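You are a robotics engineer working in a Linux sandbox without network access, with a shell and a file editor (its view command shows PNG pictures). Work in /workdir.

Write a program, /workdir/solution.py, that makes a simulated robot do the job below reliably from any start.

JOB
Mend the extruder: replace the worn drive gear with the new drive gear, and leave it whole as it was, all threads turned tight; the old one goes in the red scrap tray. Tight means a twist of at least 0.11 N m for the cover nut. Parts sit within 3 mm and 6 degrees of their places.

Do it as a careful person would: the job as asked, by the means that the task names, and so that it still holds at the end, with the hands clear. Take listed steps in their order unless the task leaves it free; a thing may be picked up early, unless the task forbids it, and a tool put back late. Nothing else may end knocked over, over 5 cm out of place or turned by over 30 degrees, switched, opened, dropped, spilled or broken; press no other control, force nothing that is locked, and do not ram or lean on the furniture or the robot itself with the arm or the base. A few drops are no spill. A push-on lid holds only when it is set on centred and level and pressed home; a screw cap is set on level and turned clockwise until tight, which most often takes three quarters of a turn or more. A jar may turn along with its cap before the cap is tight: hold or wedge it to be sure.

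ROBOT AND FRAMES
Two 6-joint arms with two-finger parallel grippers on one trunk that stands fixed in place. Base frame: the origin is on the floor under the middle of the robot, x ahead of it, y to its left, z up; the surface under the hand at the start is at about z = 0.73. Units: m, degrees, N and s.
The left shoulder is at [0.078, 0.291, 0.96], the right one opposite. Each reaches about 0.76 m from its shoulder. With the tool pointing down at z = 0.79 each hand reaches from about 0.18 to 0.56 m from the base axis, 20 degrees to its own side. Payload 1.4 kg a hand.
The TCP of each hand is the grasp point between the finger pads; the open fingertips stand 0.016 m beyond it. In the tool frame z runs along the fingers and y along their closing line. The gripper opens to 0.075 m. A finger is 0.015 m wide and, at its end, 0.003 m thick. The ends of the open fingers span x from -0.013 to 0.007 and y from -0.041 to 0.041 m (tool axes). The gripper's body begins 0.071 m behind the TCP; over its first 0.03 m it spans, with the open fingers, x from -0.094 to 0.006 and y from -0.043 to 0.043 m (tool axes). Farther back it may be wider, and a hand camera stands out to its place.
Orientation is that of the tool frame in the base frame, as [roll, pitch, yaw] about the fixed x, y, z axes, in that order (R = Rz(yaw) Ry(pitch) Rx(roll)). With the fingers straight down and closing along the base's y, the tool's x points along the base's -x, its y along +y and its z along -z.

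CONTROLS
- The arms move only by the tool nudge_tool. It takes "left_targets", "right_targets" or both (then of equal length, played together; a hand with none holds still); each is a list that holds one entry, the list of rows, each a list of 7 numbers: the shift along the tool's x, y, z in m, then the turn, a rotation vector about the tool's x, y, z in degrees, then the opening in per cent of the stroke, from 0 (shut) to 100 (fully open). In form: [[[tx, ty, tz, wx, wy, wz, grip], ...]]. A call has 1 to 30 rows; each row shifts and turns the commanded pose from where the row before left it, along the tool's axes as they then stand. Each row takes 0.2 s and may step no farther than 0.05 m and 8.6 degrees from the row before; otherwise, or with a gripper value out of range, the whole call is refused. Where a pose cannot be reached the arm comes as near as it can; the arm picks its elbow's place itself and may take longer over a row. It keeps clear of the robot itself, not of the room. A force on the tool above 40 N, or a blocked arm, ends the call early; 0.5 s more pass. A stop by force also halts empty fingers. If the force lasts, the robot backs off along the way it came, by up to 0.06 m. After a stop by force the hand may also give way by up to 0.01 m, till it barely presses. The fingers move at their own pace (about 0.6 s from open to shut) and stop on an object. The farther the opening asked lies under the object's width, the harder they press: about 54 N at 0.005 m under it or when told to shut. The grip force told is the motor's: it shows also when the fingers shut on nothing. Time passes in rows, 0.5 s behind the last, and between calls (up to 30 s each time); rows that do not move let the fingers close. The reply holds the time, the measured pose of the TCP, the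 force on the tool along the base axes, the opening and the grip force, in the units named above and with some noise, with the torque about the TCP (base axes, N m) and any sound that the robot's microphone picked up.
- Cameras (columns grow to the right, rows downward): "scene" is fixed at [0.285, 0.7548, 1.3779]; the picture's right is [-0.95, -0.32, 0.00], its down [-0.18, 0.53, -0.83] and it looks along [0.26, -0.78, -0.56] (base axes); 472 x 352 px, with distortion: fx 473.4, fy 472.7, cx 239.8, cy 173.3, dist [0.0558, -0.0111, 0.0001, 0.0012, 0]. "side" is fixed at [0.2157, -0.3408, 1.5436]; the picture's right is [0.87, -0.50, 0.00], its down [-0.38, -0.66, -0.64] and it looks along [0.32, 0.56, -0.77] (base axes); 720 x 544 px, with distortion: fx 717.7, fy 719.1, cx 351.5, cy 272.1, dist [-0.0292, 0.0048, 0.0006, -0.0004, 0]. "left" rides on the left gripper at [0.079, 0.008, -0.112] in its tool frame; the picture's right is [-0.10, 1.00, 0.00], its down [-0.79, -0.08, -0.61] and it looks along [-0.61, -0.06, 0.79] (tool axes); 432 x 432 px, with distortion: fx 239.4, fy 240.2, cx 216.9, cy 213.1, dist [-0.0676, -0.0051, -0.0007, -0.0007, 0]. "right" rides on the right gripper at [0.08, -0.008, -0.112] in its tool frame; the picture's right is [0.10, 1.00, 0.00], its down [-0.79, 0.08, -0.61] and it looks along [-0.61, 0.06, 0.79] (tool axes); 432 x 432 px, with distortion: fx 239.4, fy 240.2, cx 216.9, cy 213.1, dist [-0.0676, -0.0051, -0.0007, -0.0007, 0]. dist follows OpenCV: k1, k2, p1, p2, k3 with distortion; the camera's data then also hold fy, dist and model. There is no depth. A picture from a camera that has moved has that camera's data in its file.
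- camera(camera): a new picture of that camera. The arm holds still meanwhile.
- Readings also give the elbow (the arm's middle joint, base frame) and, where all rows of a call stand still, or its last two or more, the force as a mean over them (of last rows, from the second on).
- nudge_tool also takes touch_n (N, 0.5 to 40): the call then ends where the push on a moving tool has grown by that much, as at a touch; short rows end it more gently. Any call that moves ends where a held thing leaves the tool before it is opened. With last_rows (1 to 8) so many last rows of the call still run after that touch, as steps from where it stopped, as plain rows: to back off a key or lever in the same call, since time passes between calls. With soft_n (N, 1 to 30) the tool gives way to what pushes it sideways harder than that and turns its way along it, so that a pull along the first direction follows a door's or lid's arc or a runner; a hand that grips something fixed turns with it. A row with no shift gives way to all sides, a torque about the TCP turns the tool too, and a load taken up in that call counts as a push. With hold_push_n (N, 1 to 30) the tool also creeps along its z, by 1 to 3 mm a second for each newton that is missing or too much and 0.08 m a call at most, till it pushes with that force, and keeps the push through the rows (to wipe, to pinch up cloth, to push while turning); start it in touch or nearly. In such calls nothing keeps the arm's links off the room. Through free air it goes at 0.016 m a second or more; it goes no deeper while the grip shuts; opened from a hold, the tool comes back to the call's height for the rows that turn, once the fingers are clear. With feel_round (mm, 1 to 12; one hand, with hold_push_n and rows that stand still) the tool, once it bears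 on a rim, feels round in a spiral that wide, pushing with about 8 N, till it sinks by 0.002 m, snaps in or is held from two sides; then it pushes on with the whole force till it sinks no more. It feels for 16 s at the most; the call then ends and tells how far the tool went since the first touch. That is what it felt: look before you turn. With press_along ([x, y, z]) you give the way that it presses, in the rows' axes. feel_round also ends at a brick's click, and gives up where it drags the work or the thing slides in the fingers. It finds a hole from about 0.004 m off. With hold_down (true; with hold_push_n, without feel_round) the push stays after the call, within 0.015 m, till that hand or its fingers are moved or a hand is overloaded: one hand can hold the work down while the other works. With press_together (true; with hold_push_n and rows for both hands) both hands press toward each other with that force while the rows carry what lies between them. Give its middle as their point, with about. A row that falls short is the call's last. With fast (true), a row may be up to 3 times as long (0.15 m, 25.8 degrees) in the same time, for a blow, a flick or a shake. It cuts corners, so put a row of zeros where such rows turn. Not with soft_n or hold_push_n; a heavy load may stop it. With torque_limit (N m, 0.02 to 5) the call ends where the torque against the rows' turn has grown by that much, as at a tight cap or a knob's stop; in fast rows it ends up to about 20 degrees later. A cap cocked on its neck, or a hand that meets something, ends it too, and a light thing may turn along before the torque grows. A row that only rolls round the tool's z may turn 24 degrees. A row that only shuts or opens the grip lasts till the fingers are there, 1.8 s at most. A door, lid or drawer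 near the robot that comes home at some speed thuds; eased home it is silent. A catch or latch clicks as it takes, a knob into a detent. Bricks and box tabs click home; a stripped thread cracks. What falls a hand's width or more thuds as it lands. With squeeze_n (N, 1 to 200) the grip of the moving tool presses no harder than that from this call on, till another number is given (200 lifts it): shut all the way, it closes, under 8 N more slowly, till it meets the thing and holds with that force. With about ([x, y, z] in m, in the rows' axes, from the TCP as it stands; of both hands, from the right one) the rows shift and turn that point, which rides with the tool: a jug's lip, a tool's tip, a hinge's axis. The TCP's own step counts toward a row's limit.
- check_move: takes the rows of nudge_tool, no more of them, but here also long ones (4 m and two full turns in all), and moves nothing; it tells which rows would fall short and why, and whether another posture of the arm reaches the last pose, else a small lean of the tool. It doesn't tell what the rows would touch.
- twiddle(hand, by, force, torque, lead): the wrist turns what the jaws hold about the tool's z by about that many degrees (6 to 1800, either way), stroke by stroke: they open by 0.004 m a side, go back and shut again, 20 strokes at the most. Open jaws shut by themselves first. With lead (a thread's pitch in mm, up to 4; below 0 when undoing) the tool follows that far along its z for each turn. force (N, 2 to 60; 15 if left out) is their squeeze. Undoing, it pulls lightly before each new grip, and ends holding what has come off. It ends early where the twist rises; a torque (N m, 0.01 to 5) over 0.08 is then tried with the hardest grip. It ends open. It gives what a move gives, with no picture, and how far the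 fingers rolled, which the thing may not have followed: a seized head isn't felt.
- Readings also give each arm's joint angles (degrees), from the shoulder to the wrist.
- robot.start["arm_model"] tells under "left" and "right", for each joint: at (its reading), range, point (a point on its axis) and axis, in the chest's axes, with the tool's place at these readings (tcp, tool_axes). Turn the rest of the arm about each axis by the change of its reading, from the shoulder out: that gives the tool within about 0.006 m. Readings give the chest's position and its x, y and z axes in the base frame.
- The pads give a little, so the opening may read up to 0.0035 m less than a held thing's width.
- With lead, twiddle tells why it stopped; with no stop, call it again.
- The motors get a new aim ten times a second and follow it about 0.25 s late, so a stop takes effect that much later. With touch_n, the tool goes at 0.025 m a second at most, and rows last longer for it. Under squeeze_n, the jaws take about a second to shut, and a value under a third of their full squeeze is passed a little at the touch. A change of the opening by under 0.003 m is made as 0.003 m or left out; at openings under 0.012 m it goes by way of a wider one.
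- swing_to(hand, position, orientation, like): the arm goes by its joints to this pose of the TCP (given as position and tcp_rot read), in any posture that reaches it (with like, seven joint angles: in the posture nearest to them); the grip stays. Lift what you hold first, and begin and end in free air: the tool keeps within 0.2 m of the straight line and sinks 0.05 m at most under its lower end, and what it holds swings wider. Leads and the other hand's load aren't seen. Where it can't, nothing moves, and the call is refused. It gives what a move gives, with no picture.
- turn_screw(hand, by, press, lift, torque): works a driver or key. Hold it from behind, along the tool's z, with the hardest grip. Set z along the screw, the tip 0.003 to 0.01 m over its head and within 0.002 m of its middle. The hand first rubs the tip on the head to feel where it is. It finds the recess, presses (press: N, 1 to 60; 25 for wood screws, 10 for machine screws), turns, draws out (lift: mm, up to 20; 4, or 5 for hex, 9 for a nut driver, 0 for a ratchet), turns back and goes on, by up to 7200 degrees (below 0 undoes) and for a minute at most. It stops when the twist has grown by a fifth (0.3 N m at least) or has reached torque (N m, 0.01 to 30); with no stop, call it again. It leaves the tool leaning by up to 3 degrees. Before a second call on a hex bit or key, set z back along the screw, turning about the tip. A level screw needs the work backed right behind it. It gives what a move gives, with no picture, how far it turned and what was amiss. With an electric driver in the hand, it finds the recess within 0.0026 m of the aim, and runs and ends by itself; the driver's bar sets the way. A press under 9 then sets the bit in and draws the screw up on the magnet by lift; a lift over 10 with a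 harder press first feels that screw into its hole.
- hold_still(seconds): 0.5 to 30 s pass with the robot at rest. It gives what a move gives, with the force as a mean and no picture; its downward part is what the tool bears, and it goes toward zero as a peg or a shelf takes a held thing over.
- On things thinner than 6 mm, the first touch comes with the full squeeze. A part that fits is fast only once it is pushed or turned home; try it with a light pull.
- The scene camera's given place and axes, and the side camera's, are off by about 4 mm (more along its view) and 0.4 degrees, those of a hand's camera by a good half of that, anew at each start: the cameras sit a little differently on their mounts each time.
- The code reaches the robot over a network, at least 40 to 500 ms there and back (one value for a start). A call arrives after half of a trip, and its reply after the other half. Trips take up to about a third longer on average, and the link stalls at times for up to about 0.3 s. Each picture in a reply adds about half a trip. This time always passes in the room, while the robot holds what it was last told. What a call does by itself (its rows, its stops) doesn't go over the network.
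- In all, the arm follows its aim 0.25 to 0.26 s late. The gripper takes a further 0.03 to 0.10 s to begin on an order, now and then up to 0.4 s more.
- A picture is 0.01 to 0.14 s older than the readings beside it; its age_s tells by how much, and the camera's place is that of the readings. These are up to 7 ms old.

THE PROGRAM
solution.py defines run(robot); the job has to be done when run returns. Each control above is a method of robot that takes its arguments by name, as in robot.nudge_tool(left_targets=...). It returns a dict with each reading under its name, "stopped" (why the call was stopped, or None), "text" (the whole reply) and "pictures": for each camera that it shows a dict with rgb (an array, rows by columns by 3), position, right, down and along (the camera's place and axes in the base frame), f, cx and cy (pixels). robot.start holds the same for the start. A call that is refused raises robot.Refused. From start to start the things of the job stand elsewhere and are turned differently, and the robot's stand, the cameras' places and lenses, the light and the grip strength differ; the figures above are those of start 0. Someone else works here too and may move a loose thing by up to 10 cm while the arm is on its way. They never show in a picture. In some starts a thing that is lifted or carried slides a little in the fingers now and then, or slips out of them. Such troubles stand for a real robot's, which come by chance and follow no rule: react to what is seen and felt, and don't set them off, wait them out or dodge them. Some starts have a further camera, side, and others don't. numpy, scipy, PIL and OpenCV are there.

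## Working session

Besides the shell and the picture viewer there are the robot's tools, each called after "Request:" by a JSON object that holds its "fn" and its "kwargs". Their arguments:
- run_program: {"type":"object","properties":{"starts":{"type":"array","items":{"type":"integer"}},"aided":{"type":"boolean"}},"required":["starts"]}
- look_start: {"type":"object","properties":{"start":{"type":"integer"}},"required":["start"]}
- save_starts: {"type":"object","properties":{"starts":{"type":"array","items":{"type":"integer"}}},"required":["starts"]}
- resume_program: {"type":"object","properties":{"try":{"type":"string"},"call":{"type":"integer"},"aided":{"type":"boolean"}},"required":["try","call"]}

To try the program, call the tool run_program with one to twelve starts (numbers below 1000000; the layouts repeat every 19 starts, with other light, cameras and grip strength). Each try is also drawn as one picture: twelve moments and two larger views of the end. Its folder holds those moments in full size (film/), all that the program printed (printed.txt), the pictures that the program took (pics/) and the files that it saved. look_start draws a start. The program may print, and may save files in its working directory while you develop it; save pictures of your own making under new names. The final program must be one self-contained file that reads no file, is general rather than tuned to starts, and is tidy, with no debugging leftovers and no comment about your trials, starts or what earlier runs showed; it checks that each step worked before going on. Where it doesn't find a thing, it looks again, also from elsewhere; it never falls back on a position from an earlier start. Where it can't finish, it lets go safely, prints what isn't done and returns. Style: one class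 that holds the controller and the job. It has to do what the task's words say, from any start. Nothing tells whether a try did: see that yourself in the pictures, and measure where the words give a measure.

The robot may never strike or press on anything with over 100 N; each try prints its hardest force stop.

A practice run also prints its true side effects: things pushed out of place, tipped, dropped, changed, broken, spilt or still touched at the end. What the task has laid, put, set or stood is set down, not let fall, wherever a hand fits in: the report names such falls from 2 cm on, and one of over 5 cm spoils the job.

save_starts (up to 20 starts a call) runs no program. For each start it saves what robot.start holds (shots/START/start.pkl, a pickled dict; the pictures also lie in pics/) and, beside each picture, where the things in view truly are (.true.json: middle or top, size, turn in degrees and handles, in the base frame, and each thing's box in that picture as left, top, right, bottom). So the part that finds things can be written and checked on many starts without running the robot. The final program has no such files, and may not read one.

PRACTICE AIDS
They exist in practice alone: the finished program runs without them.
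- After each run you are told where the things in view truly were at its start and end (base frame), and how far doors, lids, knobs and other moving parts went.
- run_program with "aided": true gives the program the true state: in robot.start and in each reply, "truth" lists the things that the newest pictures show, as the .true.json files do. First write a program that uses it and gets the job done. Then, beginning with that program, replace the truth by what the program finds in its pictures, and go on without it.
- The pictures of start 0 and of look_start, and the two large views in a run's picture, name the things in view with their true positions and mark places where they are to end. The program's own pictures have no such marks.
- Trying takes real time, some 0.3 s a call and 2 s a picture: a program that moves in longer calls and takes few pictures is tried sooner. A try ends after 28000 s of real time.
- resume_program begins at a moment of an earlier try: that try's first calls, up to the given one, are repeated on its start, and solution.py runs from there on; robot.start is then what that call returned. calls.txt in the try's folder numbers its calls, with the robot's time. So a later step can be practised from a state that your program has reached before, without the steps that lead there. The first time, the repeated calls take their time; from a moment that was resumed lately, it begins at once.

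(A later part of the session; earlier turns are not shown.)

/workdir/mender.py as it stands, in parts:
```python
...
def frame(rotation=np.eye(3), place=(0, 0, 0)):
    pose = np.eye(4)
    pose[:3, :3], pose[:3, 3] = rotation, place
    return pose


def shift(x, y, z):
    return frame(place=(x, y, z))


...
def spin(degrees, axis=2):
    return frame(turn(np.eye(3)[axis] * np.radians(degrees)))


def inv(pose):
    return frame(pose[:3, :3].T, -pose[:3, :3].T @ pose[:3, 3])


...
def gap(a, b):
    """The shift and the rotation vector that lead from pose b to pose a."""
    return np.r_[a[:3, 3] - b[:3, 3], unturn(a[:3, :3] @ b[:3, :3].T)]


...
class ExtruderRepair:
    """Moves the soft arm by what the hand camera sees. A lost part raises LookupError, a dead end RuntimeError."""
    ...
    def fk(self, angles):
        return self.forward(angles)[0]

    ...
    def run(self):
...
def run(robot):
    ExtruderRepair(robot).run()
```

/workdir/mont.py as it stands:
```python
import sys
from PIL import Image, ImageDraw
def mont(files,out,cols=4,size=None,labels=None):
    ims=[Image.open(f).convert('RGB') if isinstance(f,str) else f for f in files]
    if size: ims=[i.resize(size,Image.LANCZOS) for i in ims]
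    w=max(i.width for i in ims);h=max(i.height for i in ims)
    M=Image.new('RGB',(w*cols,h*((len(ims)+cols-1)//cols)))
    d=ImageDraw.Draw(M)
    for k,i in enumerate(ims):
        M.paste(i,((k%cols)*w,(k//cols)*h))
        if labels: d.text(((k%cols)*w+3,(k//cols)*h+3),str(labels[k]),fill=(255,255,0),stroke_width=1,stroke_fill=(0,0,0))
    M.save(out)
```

```bash
cd /workdir; cut -c1-230 runs/025_start1/printed.txt | grep -v ' settle(<[^>]*>,(' | head -150
```

```text
mount [ 1.1  1.8  0.9 -0.3 -0.1  0.1]
   0    0 survey(None)
   1    2  spot_extruder(pic) -> (<531.7 173.4 800.0 y-3 t0>) 
   1    2  calibrate(<531.7 173.4 800.0 y-3 t0>)
   2    8   travel(<-32.8 7.0 110.0 y-12 t10>,75) ->  <-33.2 5.6 110.7 y-12 t10> w75.0 g0 F[3.3 0.  0.2] Mz0.03
   3    8   spot_extruder(pic) -> (<-3.9 3.7 0.0 y-3 t0>) 
   3    8   measure_extruder(pic,24,(15,15,15,3,3,5)) -> (<2.2 -66.1 229.1 y-101 t49>,0.72) 
   4   12   travel(<-3.4 0.7 70.0 y-11 t20>,75) ->  <-4.0 2.2 67.1 y-11 t20> w75.0 g0 F[-0.4  0.4  0. ] Mz0.02
   5   12   measure_extruder(pic,24,(15,15,15,3,3,5)) -> (<-1.8 -59.2 175.4 y-100 t57>,0.73) 
   6   18   travel(<-1.3 3.2 65.0 y-68 t20>,75) ->  <-1.0 2.0 67.1 y-68 t20> w75.0 g0 F[ 3.7 -0.1  0.6] Mz-0.01
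   7   18   measure_extruder(pic,24,(15,15,15,3,3,5)) -> (<-2.3 -58.1 173.7 y-151 t57>,0.77) 
   8   24   travel(<-2.6 -2.3 65.0 y41 t20>,75) ->  <-2.7 -1.7 64.0 y42 t20> w75.0 g0 F[-0.8  0.9 -1. ] Mz-0.01
   9   24   measure_extruder(pic,24,(15,15,15,3,3,5)) -> (<-5.1 -59.1 171.6 y-70 t59>,0.64) 
  10   30   travel(<-3.4 0.9 65.0 y-15 t34>,75) ->  <-3.8 1.1 65.1 y-14 t34> w75.0 g0 F[ 0.2  0.2 -0.6] Mz0.01
  11   30   measure_extruder(pic,24,(15,15,15,3,3,5)) -> (<-4.4 -63.9 159.9 y-99 t74>,0.60) 
  11   30  calibrate(<3.6 3.0 -4.4 y-3 t0>) -> True 
  11   30  spot_tray(pic) -> True [552.2  49.2 743.4][72.5 96.6 22. ]
  11   30  spot_part(pic,new gear) -> (<-79.4 -201.6 -61.0 y0 t0>) 
  12   33  travel(<-133.7 70.1 95.6 y-10 t1>,75,False) ->  <-134.1 69.7 95.2 y-10 t1> w75.0 g0 F[-0.3 -0.2 -0.6] Mz0.02
  13   33   spot_part(pic,new gear) -> (<-80.8 -210.4 -61.0 y0 t0>) 
  13   33  choose_spots(pic) ->  [None, None, array([338.1, 125.4, 734.4]), array([368.1, 230.4, 734.4]), array([503.1, 260.4, 743.4]), array([473.1, 335.4, 743.4])] E[528.1 170.4 804.4] off[ 0.2 -0.6  1.  -1.6 -0.7  4.1]
MARK take_off feed wheel call 13
  13   33 take_off(feed wheel)
  13   33  lift_off(feed wheel)
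  13   33   grasp_at_seat(feed wheel,-55)
  14   39    travel(<-2.0 2.9 55.5 y-55 t20>,43.00) ->  <-2.4 3.3 55.2 y-55 t20> w43.0 g0 F[-0.3  0.6 -0.3] Mz-0.05
  15   39     measure_extruder(pic,12,(2,2,2,0.70,0.70,1)) -> (<-2.4 -49.3 170.0 y-134 t58>,0.58) 
  15   39    look() -> pic <-3.7 2.1 55.8 y-55 t20> w43.0 g0 F[-0.3  0.6 -0.3] Mz-0.05 off[ 0.6 -1.5  2.3 -2.8  0.1  4.8]
  16   43    settle(<-2.0 2.9 31.5 y-55 t20>) ->  <-1.7 3.4 32.7 y-55 t20> w43.0 g0 F[-0.1 -0.2 -0.2] Mz0.00
  17   43     measure_extruder(pic,12,(2,2,2,0.70,0.70,1)) -> (<-3.8 -30.3 157.7 y-134 t57>,0.55) 
  17   43    look() -> pic <-1.2 3.2 33.3 y-55 t20> w43.0 g0 F[-0.1 -0.2 -0.2] Mz0.00 off[ 0.6 -1.   1.3 -1.9  0.2  5.1]
  18   44   close_on(feed wheel,<0.0 0.0 12.0 y0 t0>) -> True <-1.6 2.6 33.3 y-55 t20> w28.8 g46 F[-1.  -0.5 -0.2] Mz0.00 part<0.1 0.1 12.0 y0 t0> held[ 4.3  0.  21.1] q0.00
  19   44    measure_extruder(pic,12,(2,2,2,0.70,0.70,1)) -> (<-2.7 -29.9 157.3 y-134 t57>,0.56) 
  19   44   look() -> pic <-2.1 2.3 32.9 y-55 t19> w28.8 g46 F[-1.  -0.5 -0.2] Mz0.00 off[ 0.9 -1.2  1.8 -2.3  0.8  5.5]
  19   44   pull(feed wheel,16)
      ! 20 None heard: pop
  20   48    glide(<-2.1 2.3 48.9 y-55 t19>) ->  <-3.1 1.9 46.6 y-55 t19> w28.8 g45 F[ 0.6 -0.1  0.1] Mz0.02 part<-1.1 -0.4 25.7 y-0 t0> held[ 4.   0.3 20.8] q0.00
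  21   48     follow_load(pic,feed wheel) ->  held[ 4.4 -0.1 20.5] q0.79
  21   48     measure_extruder(pic,12,(2,2,2,0.70,0.70,1)) -> (<-2.5 -41.2 164.7 y-134 t57>,0.61) 
  21   48    look() -> pic <-2.2 2.1 46.4 y-54 t19> w28.8 g45 F[ 0.6 -0.1  0.1] Mz0.02 part<-0.9 -0.0 25.6 y0 t1> held[ 4.4 -0.1 20.5] q0.79 off[ 0.7 -0.8  1.  -1.7  0.7  5.6] TRUE [525. 180. 833.] y-90 t1 body [525. 180. 780.] t0
  21   48   pull(feed wheel,16) -> True 
  22   51   glide(<-2.2 2.1 49.4 y-54 t19>,2.50) ->  <-1.8 1.5 49.2 y-54 t19> w28.8 g45 F[-0.3  1.   0. ] Mz-0.01 part<-0.5 -0.6 28.3 y0 t1> held[ 4.4 -0.1 20.5] q0.79
  22   51  park(feed wheel)
  23   58   travel(<-57.9 165.0 -28.1 y5 t18>) ->  <-58.0 164.5 -28.4 y5 t18> w28.8 g45 F[-0.4 -0.9  0.3] Mz-0.02 part<-55.7 164.3 -49.3 y60 t0> held[ 4.4 -0.1 20.5] q0.79
  24   58   follow_load(pic,feed wheel) ->  held[ 4.6 -0.  20.3] q0.85
  24   58   set_down(<-57.9 165.0 -40.1 y5 t18>)
  25   61    glide(<-57.9 165.0 -43.1 y5 t18>,2.50) ->  <-56.8 165.1 -42.3 y5 t18> w28.8 g45 F[ 1.1 -0.8  0.2] Mz-0.03 part<-54.7 165.0 -62.9 y60 t0> held[ 4.6 -0.  20.3] q0.85
  26   64    glide(<-57.9 165.0 -47.1 y5 t18>,2.50) ->  <-56.6 164.9 -42.7 y5 t19> w28.8 g45 F[0.5 0.1 3.9] Mz-0.02 part<-54.4 164.8 -63.3 y60 t0> held[ 4.6 -0.  20.3] q0.85
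  26   64   let_go(loose)
MARK take_off cover nut 1 call 27
  27   66 take_off(cover nut 1)
  27   66  lift_off(cover nut 1)
  27   66   unscrew(cover nut 1)
  27   66    stroke_range(cover nut 1) -> (-95,75) 
  27   66    grasp_at_seat(cover nut 1,-94.78)
  28   73     travel(<0.3 38.5 52.0 y-95 t20>,36.00) ->  <0.9 38.3 52.0 y-95 t20> w35.8 g0 F[ 0.3  0.3 -0.2] Mz-0.03
  29   73      measure_extruder(pic,12,(2,2,2,0.70,0.70,1)) -> (<2.3 -29.2 197.3 y164 t56>,0.77) 
  29   73     look() -> pic <-0.3 36.6 54.3 y-94 t19> w35.8 g0 F[ 0.3  0.3 -0.2] Mz-0.03 off[ 0.8 -0.1 -0.6 -0.3  0.5  5.9]
  30   77     settle(<0.3 38.5 28.0 y-95 t20>) ->  <0.2 38.9 28.4 y-95 t20> w35.8 g0 F[-0.2 -0.3 -0.2] Mz0.01
  31   77      measure_extruder(pic,12,(2,2,2,0.70,0.70,1)) -> (<3.1 -8.0 186.1 y162 t58>,0.75) 
  31   77     look() -> pic <0.6 39.9 29.4 y-95 t20> w35.8 g0 F[-0.2 -0.3 -0.2] Mz0.01 off[ 0.7  0.2 -1.3  0.4  0.6  5.8]
  32   80     settle(<0.3 38.5 28.0 y-95 t20>) ->  <-0.1 38.6 27.3 y-95 t20> w35.8 g0 F[-0.1  0.  -0.8] Mz0.02
  33   80      measure_extruder(pic,12,(2,2,2,0.70,0.70,1)) -> (<3.7 -6.9 182.6 y162 t58>,0.78) 
  33   80     look() -> pic <-0.4 37.8 26.3 y-95 t20> w35.8 g0 F[-0.1  0.  -0.8] Mz0.02 off[ 0.8  0.3 -1.4  0.4  0.4  5.8]
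  35   85    stroke(cover nut 1,-95,75,0.00) -> True <-0.2 31.4 27.5 y75 t20> w21.5 g35 F[-3.6  1.9 -1.5] Mz-0.07
  36   90    stroke(cover nut 1,-95,75,0.36) -> True <1.2 32.3 31.6 y75 t20> w21.3 g28 F[ 3.2 -1.1 -0.2] Mz-0.03
  37   94    stroke(cover nut 1,-95,75,0.73) -> True <0.3 32.6 31.4 y75 t20> w21.5 g33 F[-4.3  2.3  0.4] Mz-0.04
  38   99    stroke(cover nut 1,-95,75,1.09) -> True <0.5 32.6 31.2 y75 t20> w21.1 g28 F[1.7 0.1 0.9] Mz-0.06
  39  104    stroke(cover nut 1,-95,75,1.46) -> True <0.2 34.4 31.7 y75 t20> w21.6 g34 F[-5.8  1.9  0. ] Mz-0.03
  40  108    stroke(cover nut 1,-95,75,1.82) -> True <-0.4 32.4 31.7 y75 t20> w21.1 g27 F[-4.   0.8 -0.4] Mz-0.03
  41  113    stroke(cover nut 1,-95,75,2.19) -> True <0.7 32.4 33.1 y75 t20> w21.5 g34 F[ 0.5 -0.3  0. ] Mz-0.04
  42  118    stroke(cover nut 1,-95,75,2.55) -> True <0.3 33.5 33.0 y75 t20> w21.1 g28 F[-5.2  1.4 -0.5] Mz-0.06
  43  123    stroke(cover nut 1,-95,75,2.91) -> True <0.9 32.3 33.8 y75 t20> w21.6 g33 F[ 2.1 -0.4  0.5] Mz-0.02
  44  127    stroke(cover nut 1,-95,75,3.28) -> True <-0.3 32.3 33.7 y75 t20> w21.1 g28 F[-4.7  2.2  0. ] Mz-0.06
  45  132    stroke(cover nut 1,-95,75,3.64) -> True <-0.0 32.7 33.5 y75 t20> w21.6 g34 F[-3.9  1.8  0.7] Mz-0.06
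  46  136    stroke(cover nut 1,-95,75,4.01) -> True <0.3 32.6 34.7 y75 t20> w21.3 g27 F[-0.4  0.9 -0.1] Mz-0.06
  47  141    stroke(cover nut 1,-95,75,4.37) -> True <1.1 33.6 35.5 y75 t20> w21.6 g33 F[2.7 1.  1.1] Mz0.04
  48  146    stroke(cover nut 1,-95,75,4.50) -> True <0.1 31.8 34.7 y75 t20> w21.1 g28 F[0.5 1.5 0.4] Mz-0.01
  49  146     measure_extruder(pic,12,(2,2,2,0.70,0.70,1)) -> (<-15.4 -49.3 128.0 y-35 t58>,0.56) 
  49  146    look() -> pic <-1.1 34.5 34.2 y75 t20> w21.1 g28 F[0.5 1.5 0.4] Mz-0.01 off[ 0.6 -0.2 -0.3 -0.3  0.7  5.1]
  50  148    close_on(cover nut 1,<0.0 35.0 12.5 y0 t0>) -> True <-0.5 35.0 34.2 y75 t20> w21.1 g34 F[-0.1  0.5  0.4] Mz-0.01 part<-0.3 35.1 12.5 y0 t0> held[ 7.4  0.  20.3] q0.00
  50  148    pull(cover nut 1,9)
  51  151     glide(<-0.5 35.0 43.2 y75 t20>) ->  <-0.4 34.9 42.1 y75 t20> w21.1 g34 F[-0.8 -0.6 -0.3] Mz-0.07 part<-0.3 35.0 20.5 y0 t0> held[ 7.4  0.  20.3] q0.00
  52  151      follow_load(pic,cover nut 1) ->  held[ 7.1  0.2 19. ] q0.59
  52  151      measure_extruder(pic,12,(2,2,2,0.70,0.70,1)) -> (<-15.3 -54.8 131.9 y-36 t59>,0.59) 
  52  151     look() -> pic <0.3 33.5 41.1 y75 t21> w21.1 g34 F[-0.8 -0.6 -0.3] Mz-0.07 part<-0.2 33.9 20.8 y10 t2> held[ 7.1  0.2 19. ] q0.59 off[ 1.   2.3 -4.5  3.3  1.5  6.1] TRUE [525. 214. 828.] y59 t1 body [525. 180. 780.] t
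  52  151    pull(cover nut 1,9) -> True 
  52  151  park(cover nut 1)
  54  159   travel(<-159.9 59.3 -37.7 y-12 t20>) ->  <-159.7 59.0 -37.6 y-12 t20> w21.1 g34 F[-0.6 -0.5  0.5] Mz0.00 part<-160.0 59.1 -57.9 y-77 t0> held[ 7.1  0.2 19. ] q0.59
  55  159   follow_load(pic,cover nut 1) ->  held[ 7.1 -0.1 18.7] q0.66
  55  159   set_down(<-159.9 59.3 -49.7 y-12 t20>)
  56  163    glide(<-159.9 59.3 -52.7 y-12 t20>,2.50) ->  <-159.0 59.7 -51.3 y-13 t19> w21.1 g34 F[-1.  -0.3  2.4] Mz0.01 part<-159.5 59.6 -71.2 y-78 t2> held[ 7.1 -0.1 18.7] q0.66
  57  166    glide(<-159.9 59.3 -56.7 y-12 t20>,2.50) ->  <-158.5 59.2 -51.4 y-13 t20> w21.1 g33 F[-0.5 -0.3  5.9] Mz0.01 part<-158.9 59.1 -71.4 y-78 t2> held[ 7.1 -0.1 18.7] q0.66
  57  166   let_go(loose)
MARK take_off cover nut 2 call 58
  58  168 take_off(cover nut 2)
  58  168  lift_off(cover nut 2)
  58  168   unscrew(cover nut 2)
  58  168    stroke_range(cover nut 2) -> (-105,65) 
  58  168    grasp_at_seat(cover nut 2,-104.78)
  59  175     travel(<0.9 -31.6 52.0 y-105 t20>,36.00) ->  <-0.3 -31.9 49.3 y-105 t20> w37.0 g0 F[ 0.4  0.4 -0.2] Mz-0.03
  60  175      measure_extruder(pic,12,(2,2,2,0.70,0.70,1)) -> (<-11.8 -62.6 136.8 y147 t57>,0.68) 
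  60  175     look() -> pic <-3.0 -32.9 49.3 y-104 t19> w37.0 g0 F[ 0.4  0.4 -0.2] Mz-0.03 off[ 0.6 -1.4  2.4 -2.4 -0.1  5.3]
  61  178     settle(<0.9 -31.6 28.0 y-105 t20>) ->  <1.1 -31.8 30.3 y-105 t20> w37.0 g0 F[ 0.8 -0.2  0.6] Mz-0.02
  62  178      measure_extruder(pic,12,(2,2,2,0.70,0.70,1)) -> (<-15.7 -44.6 127.2 y145 t58>,0.59) 
  62  178     look() -> pic <0.9 -32.0 29.6 y-105 t20> w37.0 g0 F[ 0.8 -0.2  0.6] Mz-0.02 off[ 0.6 -1.9  3.5 -3.4 -0.2  5.4]
  64  183    stroke(cover nut 2,-105,65,0.00) -> True <-0.1 -41.8 29.8 y65 t19> w21.1 g30 F[ 3.3 -1.2  0.7] Mz0.01
  65  188    stroke(cover nut 2,-105,65,0.36) -> True <-1.1 -43.1 30.9 y65 t19> w21.6 g34 F[ 3.8 -1.7  1.3] Mz-0.06
  66  192    stroke(cover nut 2,-105,65,0.73) -> True <-1.0 -39.7 31.2 y65 t19> w21.1 g28 F[-4.4  2.1  0. ] Mz0.03
  67  197    stroke(cover nut 2,-105,65,1.09) -> True <-0.9 -41.1 31.4 y65 t19> w21.5 g33 F[-4.5  1.5  0.7] Mz0.00
  68  202    stroke(cover nut 2,-105,65,1.46) -> True <-0.9 -40.1 32.5 y65 t19> w21.3 g27 F[ 2.  -1.4  0.9] Mz-0.01
  69  206    stroke(cover nut 2,-105,65,1.82) -> True <-0.5 -40.3 32.4 y65 t19> w21.6 g34 F[-4.1  2.4 -1.2] Mz-0.04
  70  211    stroke(cover nut 2,-105,65,2.19) -> True <-0.8 -39.1 32.4 y65 t19> w21.1 g28 F[-5.7  3.  -0.4] Mz0.00
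  71  216    stroke(cover nut 2,-105,65,2.55) -> True <0.2 -39.8 33.7 y65 t19> w21.5 g34 F[ 4.5 -1.8  1.8] Mz-0.05
  72  221    stroke(cover nut 2,-105,65,2.91) -> True <-1.3 -40.0 33.4 y65 t19> w21.1 g27 F[-5.4  2.3  0.4] Mz-0.02
  73  225    stroke(cover nut 2,-105,65,3.28) -> True <-1.2 -41.8 34.2 y65 t19> w21.5 g34 F[ 2.5 -2.4  2.8] Mz-0.01
  74  230    stroke(cover nut 2,-105,65,3.64) -> True <-0.5 -41.0 35.0 y65 t19> w21.1 g28 F[ 3.  -0.4  0.6] Mz-0.01
  75  235    stroke(cover nut 2,-105,65,4.01) -> True <-1.0 -40.6 34.3 y65 t19> w21.6 g34 F[-4.1  2.7  0.6] Mz-0.03
  76  240    stroke(cover nut 2,-105,65,4.37) -> True <-1.1 -40.1 35.7 y65 t19> w21.1 g28 F[-4.4  1.3  0.3] Mz-0.07
  77  244    stroke(cover nut 2,-105,65,4.50) -> True <-3.1 -39.4 35.0 y65 t19> w21.3 g28 F[-4.9  1.   0.4] Mz-0.05
  78  244     measure_extruder(pic,12,(2,2,2,0.70,0.70,1)) -> (<14.0 -18.3 185.2 y-49 t58>,0.67) 
  78  244    look() -> pic <-1.0 -37.0 36.6 y65 t20> w21.3 g28 F[-4.9  1.   0.4] Mz-0.05 off[ 0.6  0.8 -1.9  0.8  0.8  5.3]
  79  246    close_on(cover nut 2,<-0.0 -35.0 12.5 y0 t0>) -> True <-0.2 -36.7 36.9 y65 t20> w21.3 g34 F[-2.   0.4 -0.6] Mz0.01 part<-0.1 -35.0 12.5 y0 t0> held[ 6.8  0.  23.5] q0.00
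  79  246    pull(cover nut 2,9)
  80  249     glide(<-0.2 -36.7 45.9 y65 t20>) ->  <0.4 -37.7 45.8 y65 t20> w21.3 g34 F[ 3.7 -0.9  0.2] Mz-0.02 part<0.6 -36.0 21.4 y-0 t0> held[ 6.8  0.  23.5] q0.00
  81  249      follow_load(pic,cover nut 2) ->  held[ 6.3 -0.3 22.1] q0.70
  81  249      measure_extruder(pic,12,(2,2,2,0.70,0.70,1)) -> (<14.2 -25.4 190.3 y-49 t58>,0.60) 
  81  249     look() -> pic <0.2 -38.7 45.7 y65 t20> w21.3 g34 F[ 3.7 -0.9  0.2] Mz-0.02 part<0.7 -37.0 22.8 y6 t1> held[ 6.3 -0.3 22.1] q0.70 off[ 0.7  1.6 -3.4  1.8  0.8  5.3] TRUE [526. 144. 829.] y56 t2 body [525. 180. 780.] t
  81  249    pull(cover nut 2,9) -> True 
  81  249  park(cover nut 2)
  82  256   travel(<-26.6 89.7 -26.1 y10 t19>) ->  <-25.8 90.0 -25.8 y10 t19> w21.3 g34 F[-0.2  0.  -0.4] Mz-0.02 part<-24.5 90.2 -48.8 y-49 t0> held[ 6.3 -0.3 22.1] q0.70
  83  256   follow_load(pic,cover nut 2) ->  held[ 6.5 -0.3 21.9] q0.71
  83  256   set_down(<-26.6 89.7 -38.1 y10 t19>)
  84  260    glide(<-26.6 89.7 -41.1 y10 t19>,2.50) ->  <-25.2 89.7 -39.2 y10 t19> w21.3 g34 F[ 0.3 -0.2  1.5] Mz0.01 part<-24.1 89.9 -62.0 y-49 t0> held[ 6.5 -0.3 21.9] q0.71
  85  262    glide(<-26.6 89.7 -45.1 y10 t19>,2.50) ->  <-24.9 89.7 -39.5 y10 t19> w21.3 g34 F[0.1 0.  3.8] Mz0.00 part<-23.8 90.0 -62.3 y-49 t0> held[ 6.5 -0.3 21.9] q0.71
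  85  262   let_go(loose)
MARK take_off cover call 86
  86  265 take_off(cover)
  86  265  lift_off(cover)
  86  265   grasp_at_seat(cover,-90)
  87  271    travel(<-0.0 3.5 42.7 y-90 t20>,57.00) ->  <0.8 3.4 43.6 y-90 t20> w57.3 g0 F[-1.6  0.2 -0.3] Mz0.01
  88  271     measure_extruder(pic,12,(2,2,2,0.70,0.70,1)) -> (<-3.2 -40.5 163.5 y171 t57>,0.69) 
  88  271    look() -> pic <0.1 1.8 44.8 y-89 t19> w57.3 g0 F[-1.6  0.2 -0.3] Mz0.01 off[ 0.7  0.9 -2.2  1.1  0.4  5.2]
  89  275    settle(<-0.0 3.5 18.7 y-90 t20>) ->  <-0.4 4.6 17.1 y-90 t20> w57.3 g0 F[-1.8 -0.4  0. ] Mz0.02
  90  275     measure_extruder(pic,12,(2,2,2,0.70,0.70,1)) -> (<-1.4 -16.6 150.0 y171 t58>,0.70) 
  90  275    look() -> pic <-0.9 4.9 17.2 y-90 t20> w57.3 g0 F[-1.8 -0.4  0. ] Mz0.02 off[ 0.6  1.4 -3.1  2.1  0.2  5.3]
  91  279    settle(<-0.0 3.5 18.7 y-90 t20>) ->  <-0.1 3.0 19.5 y-90 t20> w57.3 g0 F[-0.7 -0.4 -0.4] Mz-0.02
  92  279     measure_extruder(pic,12,(2,2,2,0.70,0.70,1)) -> (<-2.8 -18.9 150.1 y170 t58>,0.69) 
  92  279    look() -> pic <0.1 3.2 19.6 y-90 t20> w57.3 g0 F[-0.7 -0.4 -0.4] Mz-0.02 off[ 0.6  1.3 -3.   2.   0.3  5.3]
  93  281   close_on(cover,<0.0 0.0 0.0 y0 t0>) -> True <0.0 3.4 19.6 y-90 t20> w43.0 g56 F[-1.5 -0.7 -0.5] Mz-0.02 part<0.0 -0.0 0.0 y0 t0> held[ 3.5  0.  19.6] q0.00
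```

View /workdir/runs/025_start1/film.png

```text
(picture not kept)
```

```bash
cd /workdir; cat > lg.py <<'E'
import pickle,glob,numpy as np,cv2
from types import SimpleNamespace
from mender import *
from PIL import Image,ImageDraw
from mont import mont
np.set_printoptions(precision=2,suppress=True,linewidth=200)
def log(run):
    f=open(f'/workdir/runs/{run}/log.pkl','rb');out=[]
    while True:
        try: out.append(pickle.load(f))
        except EOFError: return out
def ck(run,n=None):
    fs=sorted(glob.glob(f'/workdir/runs/{run}/ck_*.pkl'),key=lambda f:int(f.split('_')[-1][:-4]))
    f=fs[0] if n is None else [f for f in fs if int(f.split('_')[-1][:-4])<=n][-1]
    j=ExtruderRepair.__new__(ExtruderRepair);j.__dict__.update(pickle.load(open(f,'rb')));return j
def pics(run,cam='left'):
    out=[]
    for n,k,kw,r in log(run):
        if k=='camera' and kw['camera']==cam:
            p=r['pictures'][cam];p['n']=n;p['truth']=r.get('truth');p['reply']=r;out.append(p)
    return out
E
cat > u4.py <<'E'
from lg import *
L=log('025_start1');n,k,kw,r=L[-1];print(r['text'][:900]);j=ck('025_start1',90)
print(np.array(kw['left_targets'][0]))
for run in('025_start0','025_start1'):
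    j=ck(run);V=[]
    for p in pics(run):
        f=[x for x in p.get('fits',[]) if x[0]=='extruder']
        if f and f[-1][1][1]>.5 and not(run[-1]=='0' and p['n']>63): V.append((p['n'],p['joints'],inv(f[-1][1][0])@inv(j.mount),p['reply']['left_ft_force']))
    for name,sm in(('joints',1e-3),('joints+tool',3)):
        def mis(x,raw=False):
            E=frame(place=x[6:9])@j.extruder@spin(np.degrees(x[9]))
            e=np.array([gap(j.fk(q+x[:6])@shift(*x[10:13]),E@T) for n,q,T,F in V])
            if raw: return e*[1,1,1,57.3,57.3,57.3]
            return np.r_[np.ravel(e/[.6,.6,.6,.01,.01,.01]),x/np.r_[[.04]*6,20,20,4,.1,sm,sm,sm]]
        x=least_squares(mis,np.zeros(13),x_scale=[.01]*6+[1,1,1,.01,1,1,1]).x
        e=mis(x,True);print(run,name,np.degrees(x[:6]),j.extruder[:3,3]+x[6:9],x[10:],'rms',np.sqrt((e**2).mean(0)))
    for v,ee in zip(V,e): print(v[0],np.degrees(v[1]).round(),ee,v[3])
E
python3 u4.py
```

```text
clock: 292.7
left_position: [0.3333, 0.1275, 0.7652]
left_tcp_rot: [176.1, 20.7, -127.1]
left_ft_force: [-1.0, 1.5, 0.2]
left_moment: [0.03, -0.01, -0.04]
left_width: 0.0372
left_gripper_force: 0.1
left_joint angles: [35.4, 31.3, 0.0, 116.6, 35.6, 110.8, 89.7]
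left_elbow: [0.1881, 0.2088, 1.1861]
right_position: [0.266, -0.3603, 0.9603]
right_tcp_rot: [-179.9, -0.2, 179.9]
right_ft_force: [0.1, -0.7, 0.1]
right_moment: [0.02, -0.03, 0.04]
right_width: 0.075
right_gripper_force: 0.0
right_joint angles: [-13.5, -2.9, 0.0, 111.9, 71.1, 90.1, -13.4]
right_elbow: [0.066, -0.302, 1.2241]
left joints allow a turn about the tool's z of: [220.0, -20.0]
chest position: [-0.0, -0.0001, 0.9602]
chest axes: [[1.0, 0.0, 0.0], [0.0, 1.0, 0.0], [0.0, 0.0, 1.0]]
stopped in row 30 (left hand): the held thing left the tool; the commanded pose is now the measured one
[[ -0.     0.    -0.01   0.13   0.1   -0.18  49.33]
 [ -0.     0.    -0.01  -0.     0.    -0.    49.33]
 [  0.     0.     0.    -0.     0.    -0.    49.33]
 [ -0.    -0.01   0.     0.29   2.73 -10.1   49.33]
 [ -0.    -0.01   0.    -0.31   2.72 -10.06  49.33]
 [  0.    -0.01   0.    -0.9    2.57 -10.02  49.33]
 [  0.    -0.01   0.    -1.44   2.3   -9.98  49.33]
 [  0.    -0.01   0.    -1.91   1.93  -9.95  49.33]
 [  0.01  -0.01   0.    -2.28   1.45  -9.91  49.33]
 [  0.01  -0.01  -0.    -2.55   0.91  -9.89  49.33]
 [  0.01  -0.01  -0.    -2.68   0.31  -9.86  49.33]
 [  0.01  -0.01  -0.    -2.69  -0.29  -9.84  49.33]
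 [  0.01  -0.    -0.    -2.56  -0.9   -9.83  49.33]
 [  0.01  -0.    -0.    -2.31  -1.45  -9.81  49.33]
 [  0.01  -0.    -0.    -1.93  -1.94  -9.79  49.33]
 [  0.01   0.    -0.    -1.44  -2.34  -9.79  49.33]
 [  0.01   0.    -0.    -0.89  -2.63  -9.79  49.33]
 [  0.01   0.01  -0.    -0.28  -2.78  -9.79  49.33]
 [ -0.    -0.    -0.    -0.    -0.     0.    49.33]
 [  0.    -0.     0.01  -0.    -0.     0.    49.33]
 [  0.    -0.     0.01  -0.    -0.     0.    49.33]
 [  0.01  -0.     0.01  -0.    -0.     0.    49.33]
 [  0.    -0.     0.01  -0.    -0.     0.    49.33]
 [  0.    -0.     0.01  -0.    -0.     0.    49.33]
 [  0.    -0.     0.01  -0.    -0.     0.    49.33]
 [  0.    -0.     0.01  -0.    -0.     0.    49.33]
 [  0.    -0.     0.01  -0.    -0.     0.    49.33]
 [  0.    -0.     0.    -0.65  -0.52  -0.    49.33]
 [ -0.     0.    -0.     1.24   0.97   0.01  49.33]
 [  0.    -0.     0.    -1.11  -0.86  -0.01  49.33]]Traceback (most recent call last):
  File "/workdir/u4.py", line 8, in <module>
    if f and f[-1][1][1]>.5 and not(run[-1]=='0' and p['n']>63): V.append((p['n'],p['joints'],inv(f[-1][1][0])@inv(j.mount),p['reply']['left_ft_force']))
                                                                                                                            ~~~~~~~~~~^^^^^^^^^^^^^^^^^
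KeyError: 'left_ft_force'
```

```bash
cd /workdir; sed -i "s/p\['reply'\]\['left_ft_force'\]/0/; /^L=log/d; /^print(np.array(kw/d" u4.py; python3 u4.py
```

```text
025_start0 joints [ 0.13 -1.49  1.38 -2.1   0.75 -0.53] [530.82 130.83 807.38] [-0.  0.  0.] rms [0.74 1.53 0.49 0.6  1.07 0.31]
025_start0 joints+tool [ 0.23 -1.85  2.03 -2.63  0.95  0.73] [531.54 129.95 806.04] [-1.04  1.24  1.89] rms [0.77 0.84 0.48 0.52 1.04 0.31]
3 [20. 49. 51. 71. 90. -0.] [ 1.28  0.8  -0.1   0.39  0.3   0.19] 0
5 [20. 47. 64. 52. 89.  1.] [-1.39  0.08  0.26  0.31 -0.95  0.49] 0
7 [ 18.  52.  55.  64.  74. -54.] [ 1.   -0.57 -0.09  0.15  1.17 -0.34] 0
9 [ 22.  52.  54.  65. 106.  57.] [-0.63  0.28  1.26 -0.64 -0.55 -0.17] 0
11 [20. 34. 91. 24. 90.  1.] [ 1.11  1.79 -0.28 -0.83  2.42  0.11] 0
15 [ 18.  50.  61.  56.  77. -34.] [ 0.42 -0.38 -0.33  0.09  0.78 -0.11] 0
17 [ 18.  51.  64.  51.  77. -34.] [ 0.3  -0.77 -0.66  0.71  1.    0.04] 0
19 [ 18.  51.  64.  51.  77. -34.] [ 0.82 -0.4  -0.17  0.45  1.34 -0.05] 0
21 [ 18.  50.  63.  54.  78. -34.] [-0.23  0.13 -0.26  0.28  0.91  0.09] 0
28 [ 14.  57.  48.  76.  69. -85.] [-0.18  0.83  0.28 -0.3  -0.8   0.09] 0
30 [ 13.  54.  58.  67.  69. -85.] [-0.41  0.86 -0.33 -0.58 -0.9   0.17] 0
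32 [ 13.  55.  58.  67.  69. -85.] [-0.38  0.9  -0.32 -0.73 -1.07  0.29] 0
34 [ 13.  54.  59.  67.  69. -85.] [-0.55  0.13 -0.1  -0.6  -1.05  0.23] 0
36 [ 13.  55.  58.  67.  69. -85.] [-1.24 -0.39 -0.5  -0.76 -1.04  0.2 ] 0
52 [ 18.  54.  58.  67. 109.  89.] [-0.07 -1.71  0.02 -0.29 -0.15 -0.74] 0
55 [ 18.  54.  56.  70. 109.  89.] [ 0.67 -0.44  0.9   0.55 -0.35 -0.13] 0
63 [ 21.  70.  22.  89.  69. -88.] [-0.54 -1.14  0.46  0.3  -0.89 -0.6 ] 0
025_start1 joints [ 0.3  -1.06  0.72 -0.42  0.16  5.13] [525.57 173.23 807.52] [-0.  0.  0.] rms [0.73 1.07 0.92 0.6  0.86 0.51]
025_start1 joints+tool [ 0.34 -1.33  1.28 -0.85  0.25  5.73] [525.56 172.91 806.75] [-0.77  0.63  0.77] rms [0.67 0.66 0.93 0.58 0.88 0.5 ]
3 [15. 44. 58. 68. 90. -0.] [ 0.72 -1.03  0.1   0.52  0.07  0.44] 0
5 [15. 41. 73. 47. 91.  0.] [-0.9  -0.67  0.2   0.49 -0.31  0.9 ] 0
7 [ 14.  46.  64.  59.  75. -57.] [-1.16  0.65  1.73  0.96 -0.28  0.33] 0
9 [ 17.  46.  65.  59. 108.  53.] [ 0.17 -1.94  0.48  0.26  0.15  0.32] 0
11 [15. 30. 97. 20. 91. -3.] [ 0.75 -0.11  0.51  0.33  2.47  1.37] 0
15 [ 14.  45.  69.  52.  77. -44.] [ 0.67 -0.08 -0.04  0.25  1.21  0.18] 0
17 [ 13.  47.  71.  49.  77. -44.] [ 0.34 -0.   -0.72  0.07  0.87 -0.03] 0
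19 [ 13.  47.  71.  49.  77. -44.] [ 0.9   0.3  -0.3  -0.38  1.05 -0.32] 0
21 [ 14.  46.  69.  52.  77. -44.] [-0.05  0.11 -0.12 -0.28  0.74 -0.55] 0
29 [  9.  51.  58.  70.  71. -89.] [ 0.22  0.32 -1.37 -0.27  0.08 -0.58] 0
31 [  8.  52.  64.  64.  69. -91.] [-0.41 -0.78 -2.25 -0.33 -0.11 -0.63] 0
33 [  8.  51.  65.  63.  69. -91.] [-0.18  0.06 -1.18 -0.2  -0.26 -0.59] 0
49 [ 13.  51.  63.  66. 110.  83.] [ 0.1  -0.13 -0.82 -0.52 -0.21 -0.11] 0
52 [ 13.  51.  61.  67. 110.  83.] [-0.63  1.25  0.21 -1.58 -1.48 -0.6 ] 0
60 [ 17.  58.  46.  77.  71. -92.] [ 0.96  0.16  1.19  0.59  0.58 -0.27] 0
62 [ 17.  59.  49.  73.  70. -93.] [ 1.46  0.22  1.83  0.72  0.85 -0.38] 0
78 [ 21.  59.  48.  74. 110.  81.] [-0.69  0.11  0.55 -0.75 -0.43 -0.29] 0
81 [ 21.  59.  46.  76. 109.  81.] [-0.36  1.05  0.68 -0.9  -0.77 -0.18] 0
88 [ 13.  52.  59.  65.  71. -80.] [-0.36  0.31 -0.3  -0.28 -0.47 -0.04] 0
90 [ 13.  52.  66.  58.  70. -81.] [-0.43  0.05 -0.14 -0.22 -1.06 -0.24] 0
92 [ 13.  51.  67.  57.  70. -81.] [-0.75 -0.13 -0.21 -0.28 -0.98 -0.24] 0
94 [ 13.  51.  67.  57.  70. -81.] [-0.36  0.3   0.04 -0.18 -0.78 -0.13] 0
```

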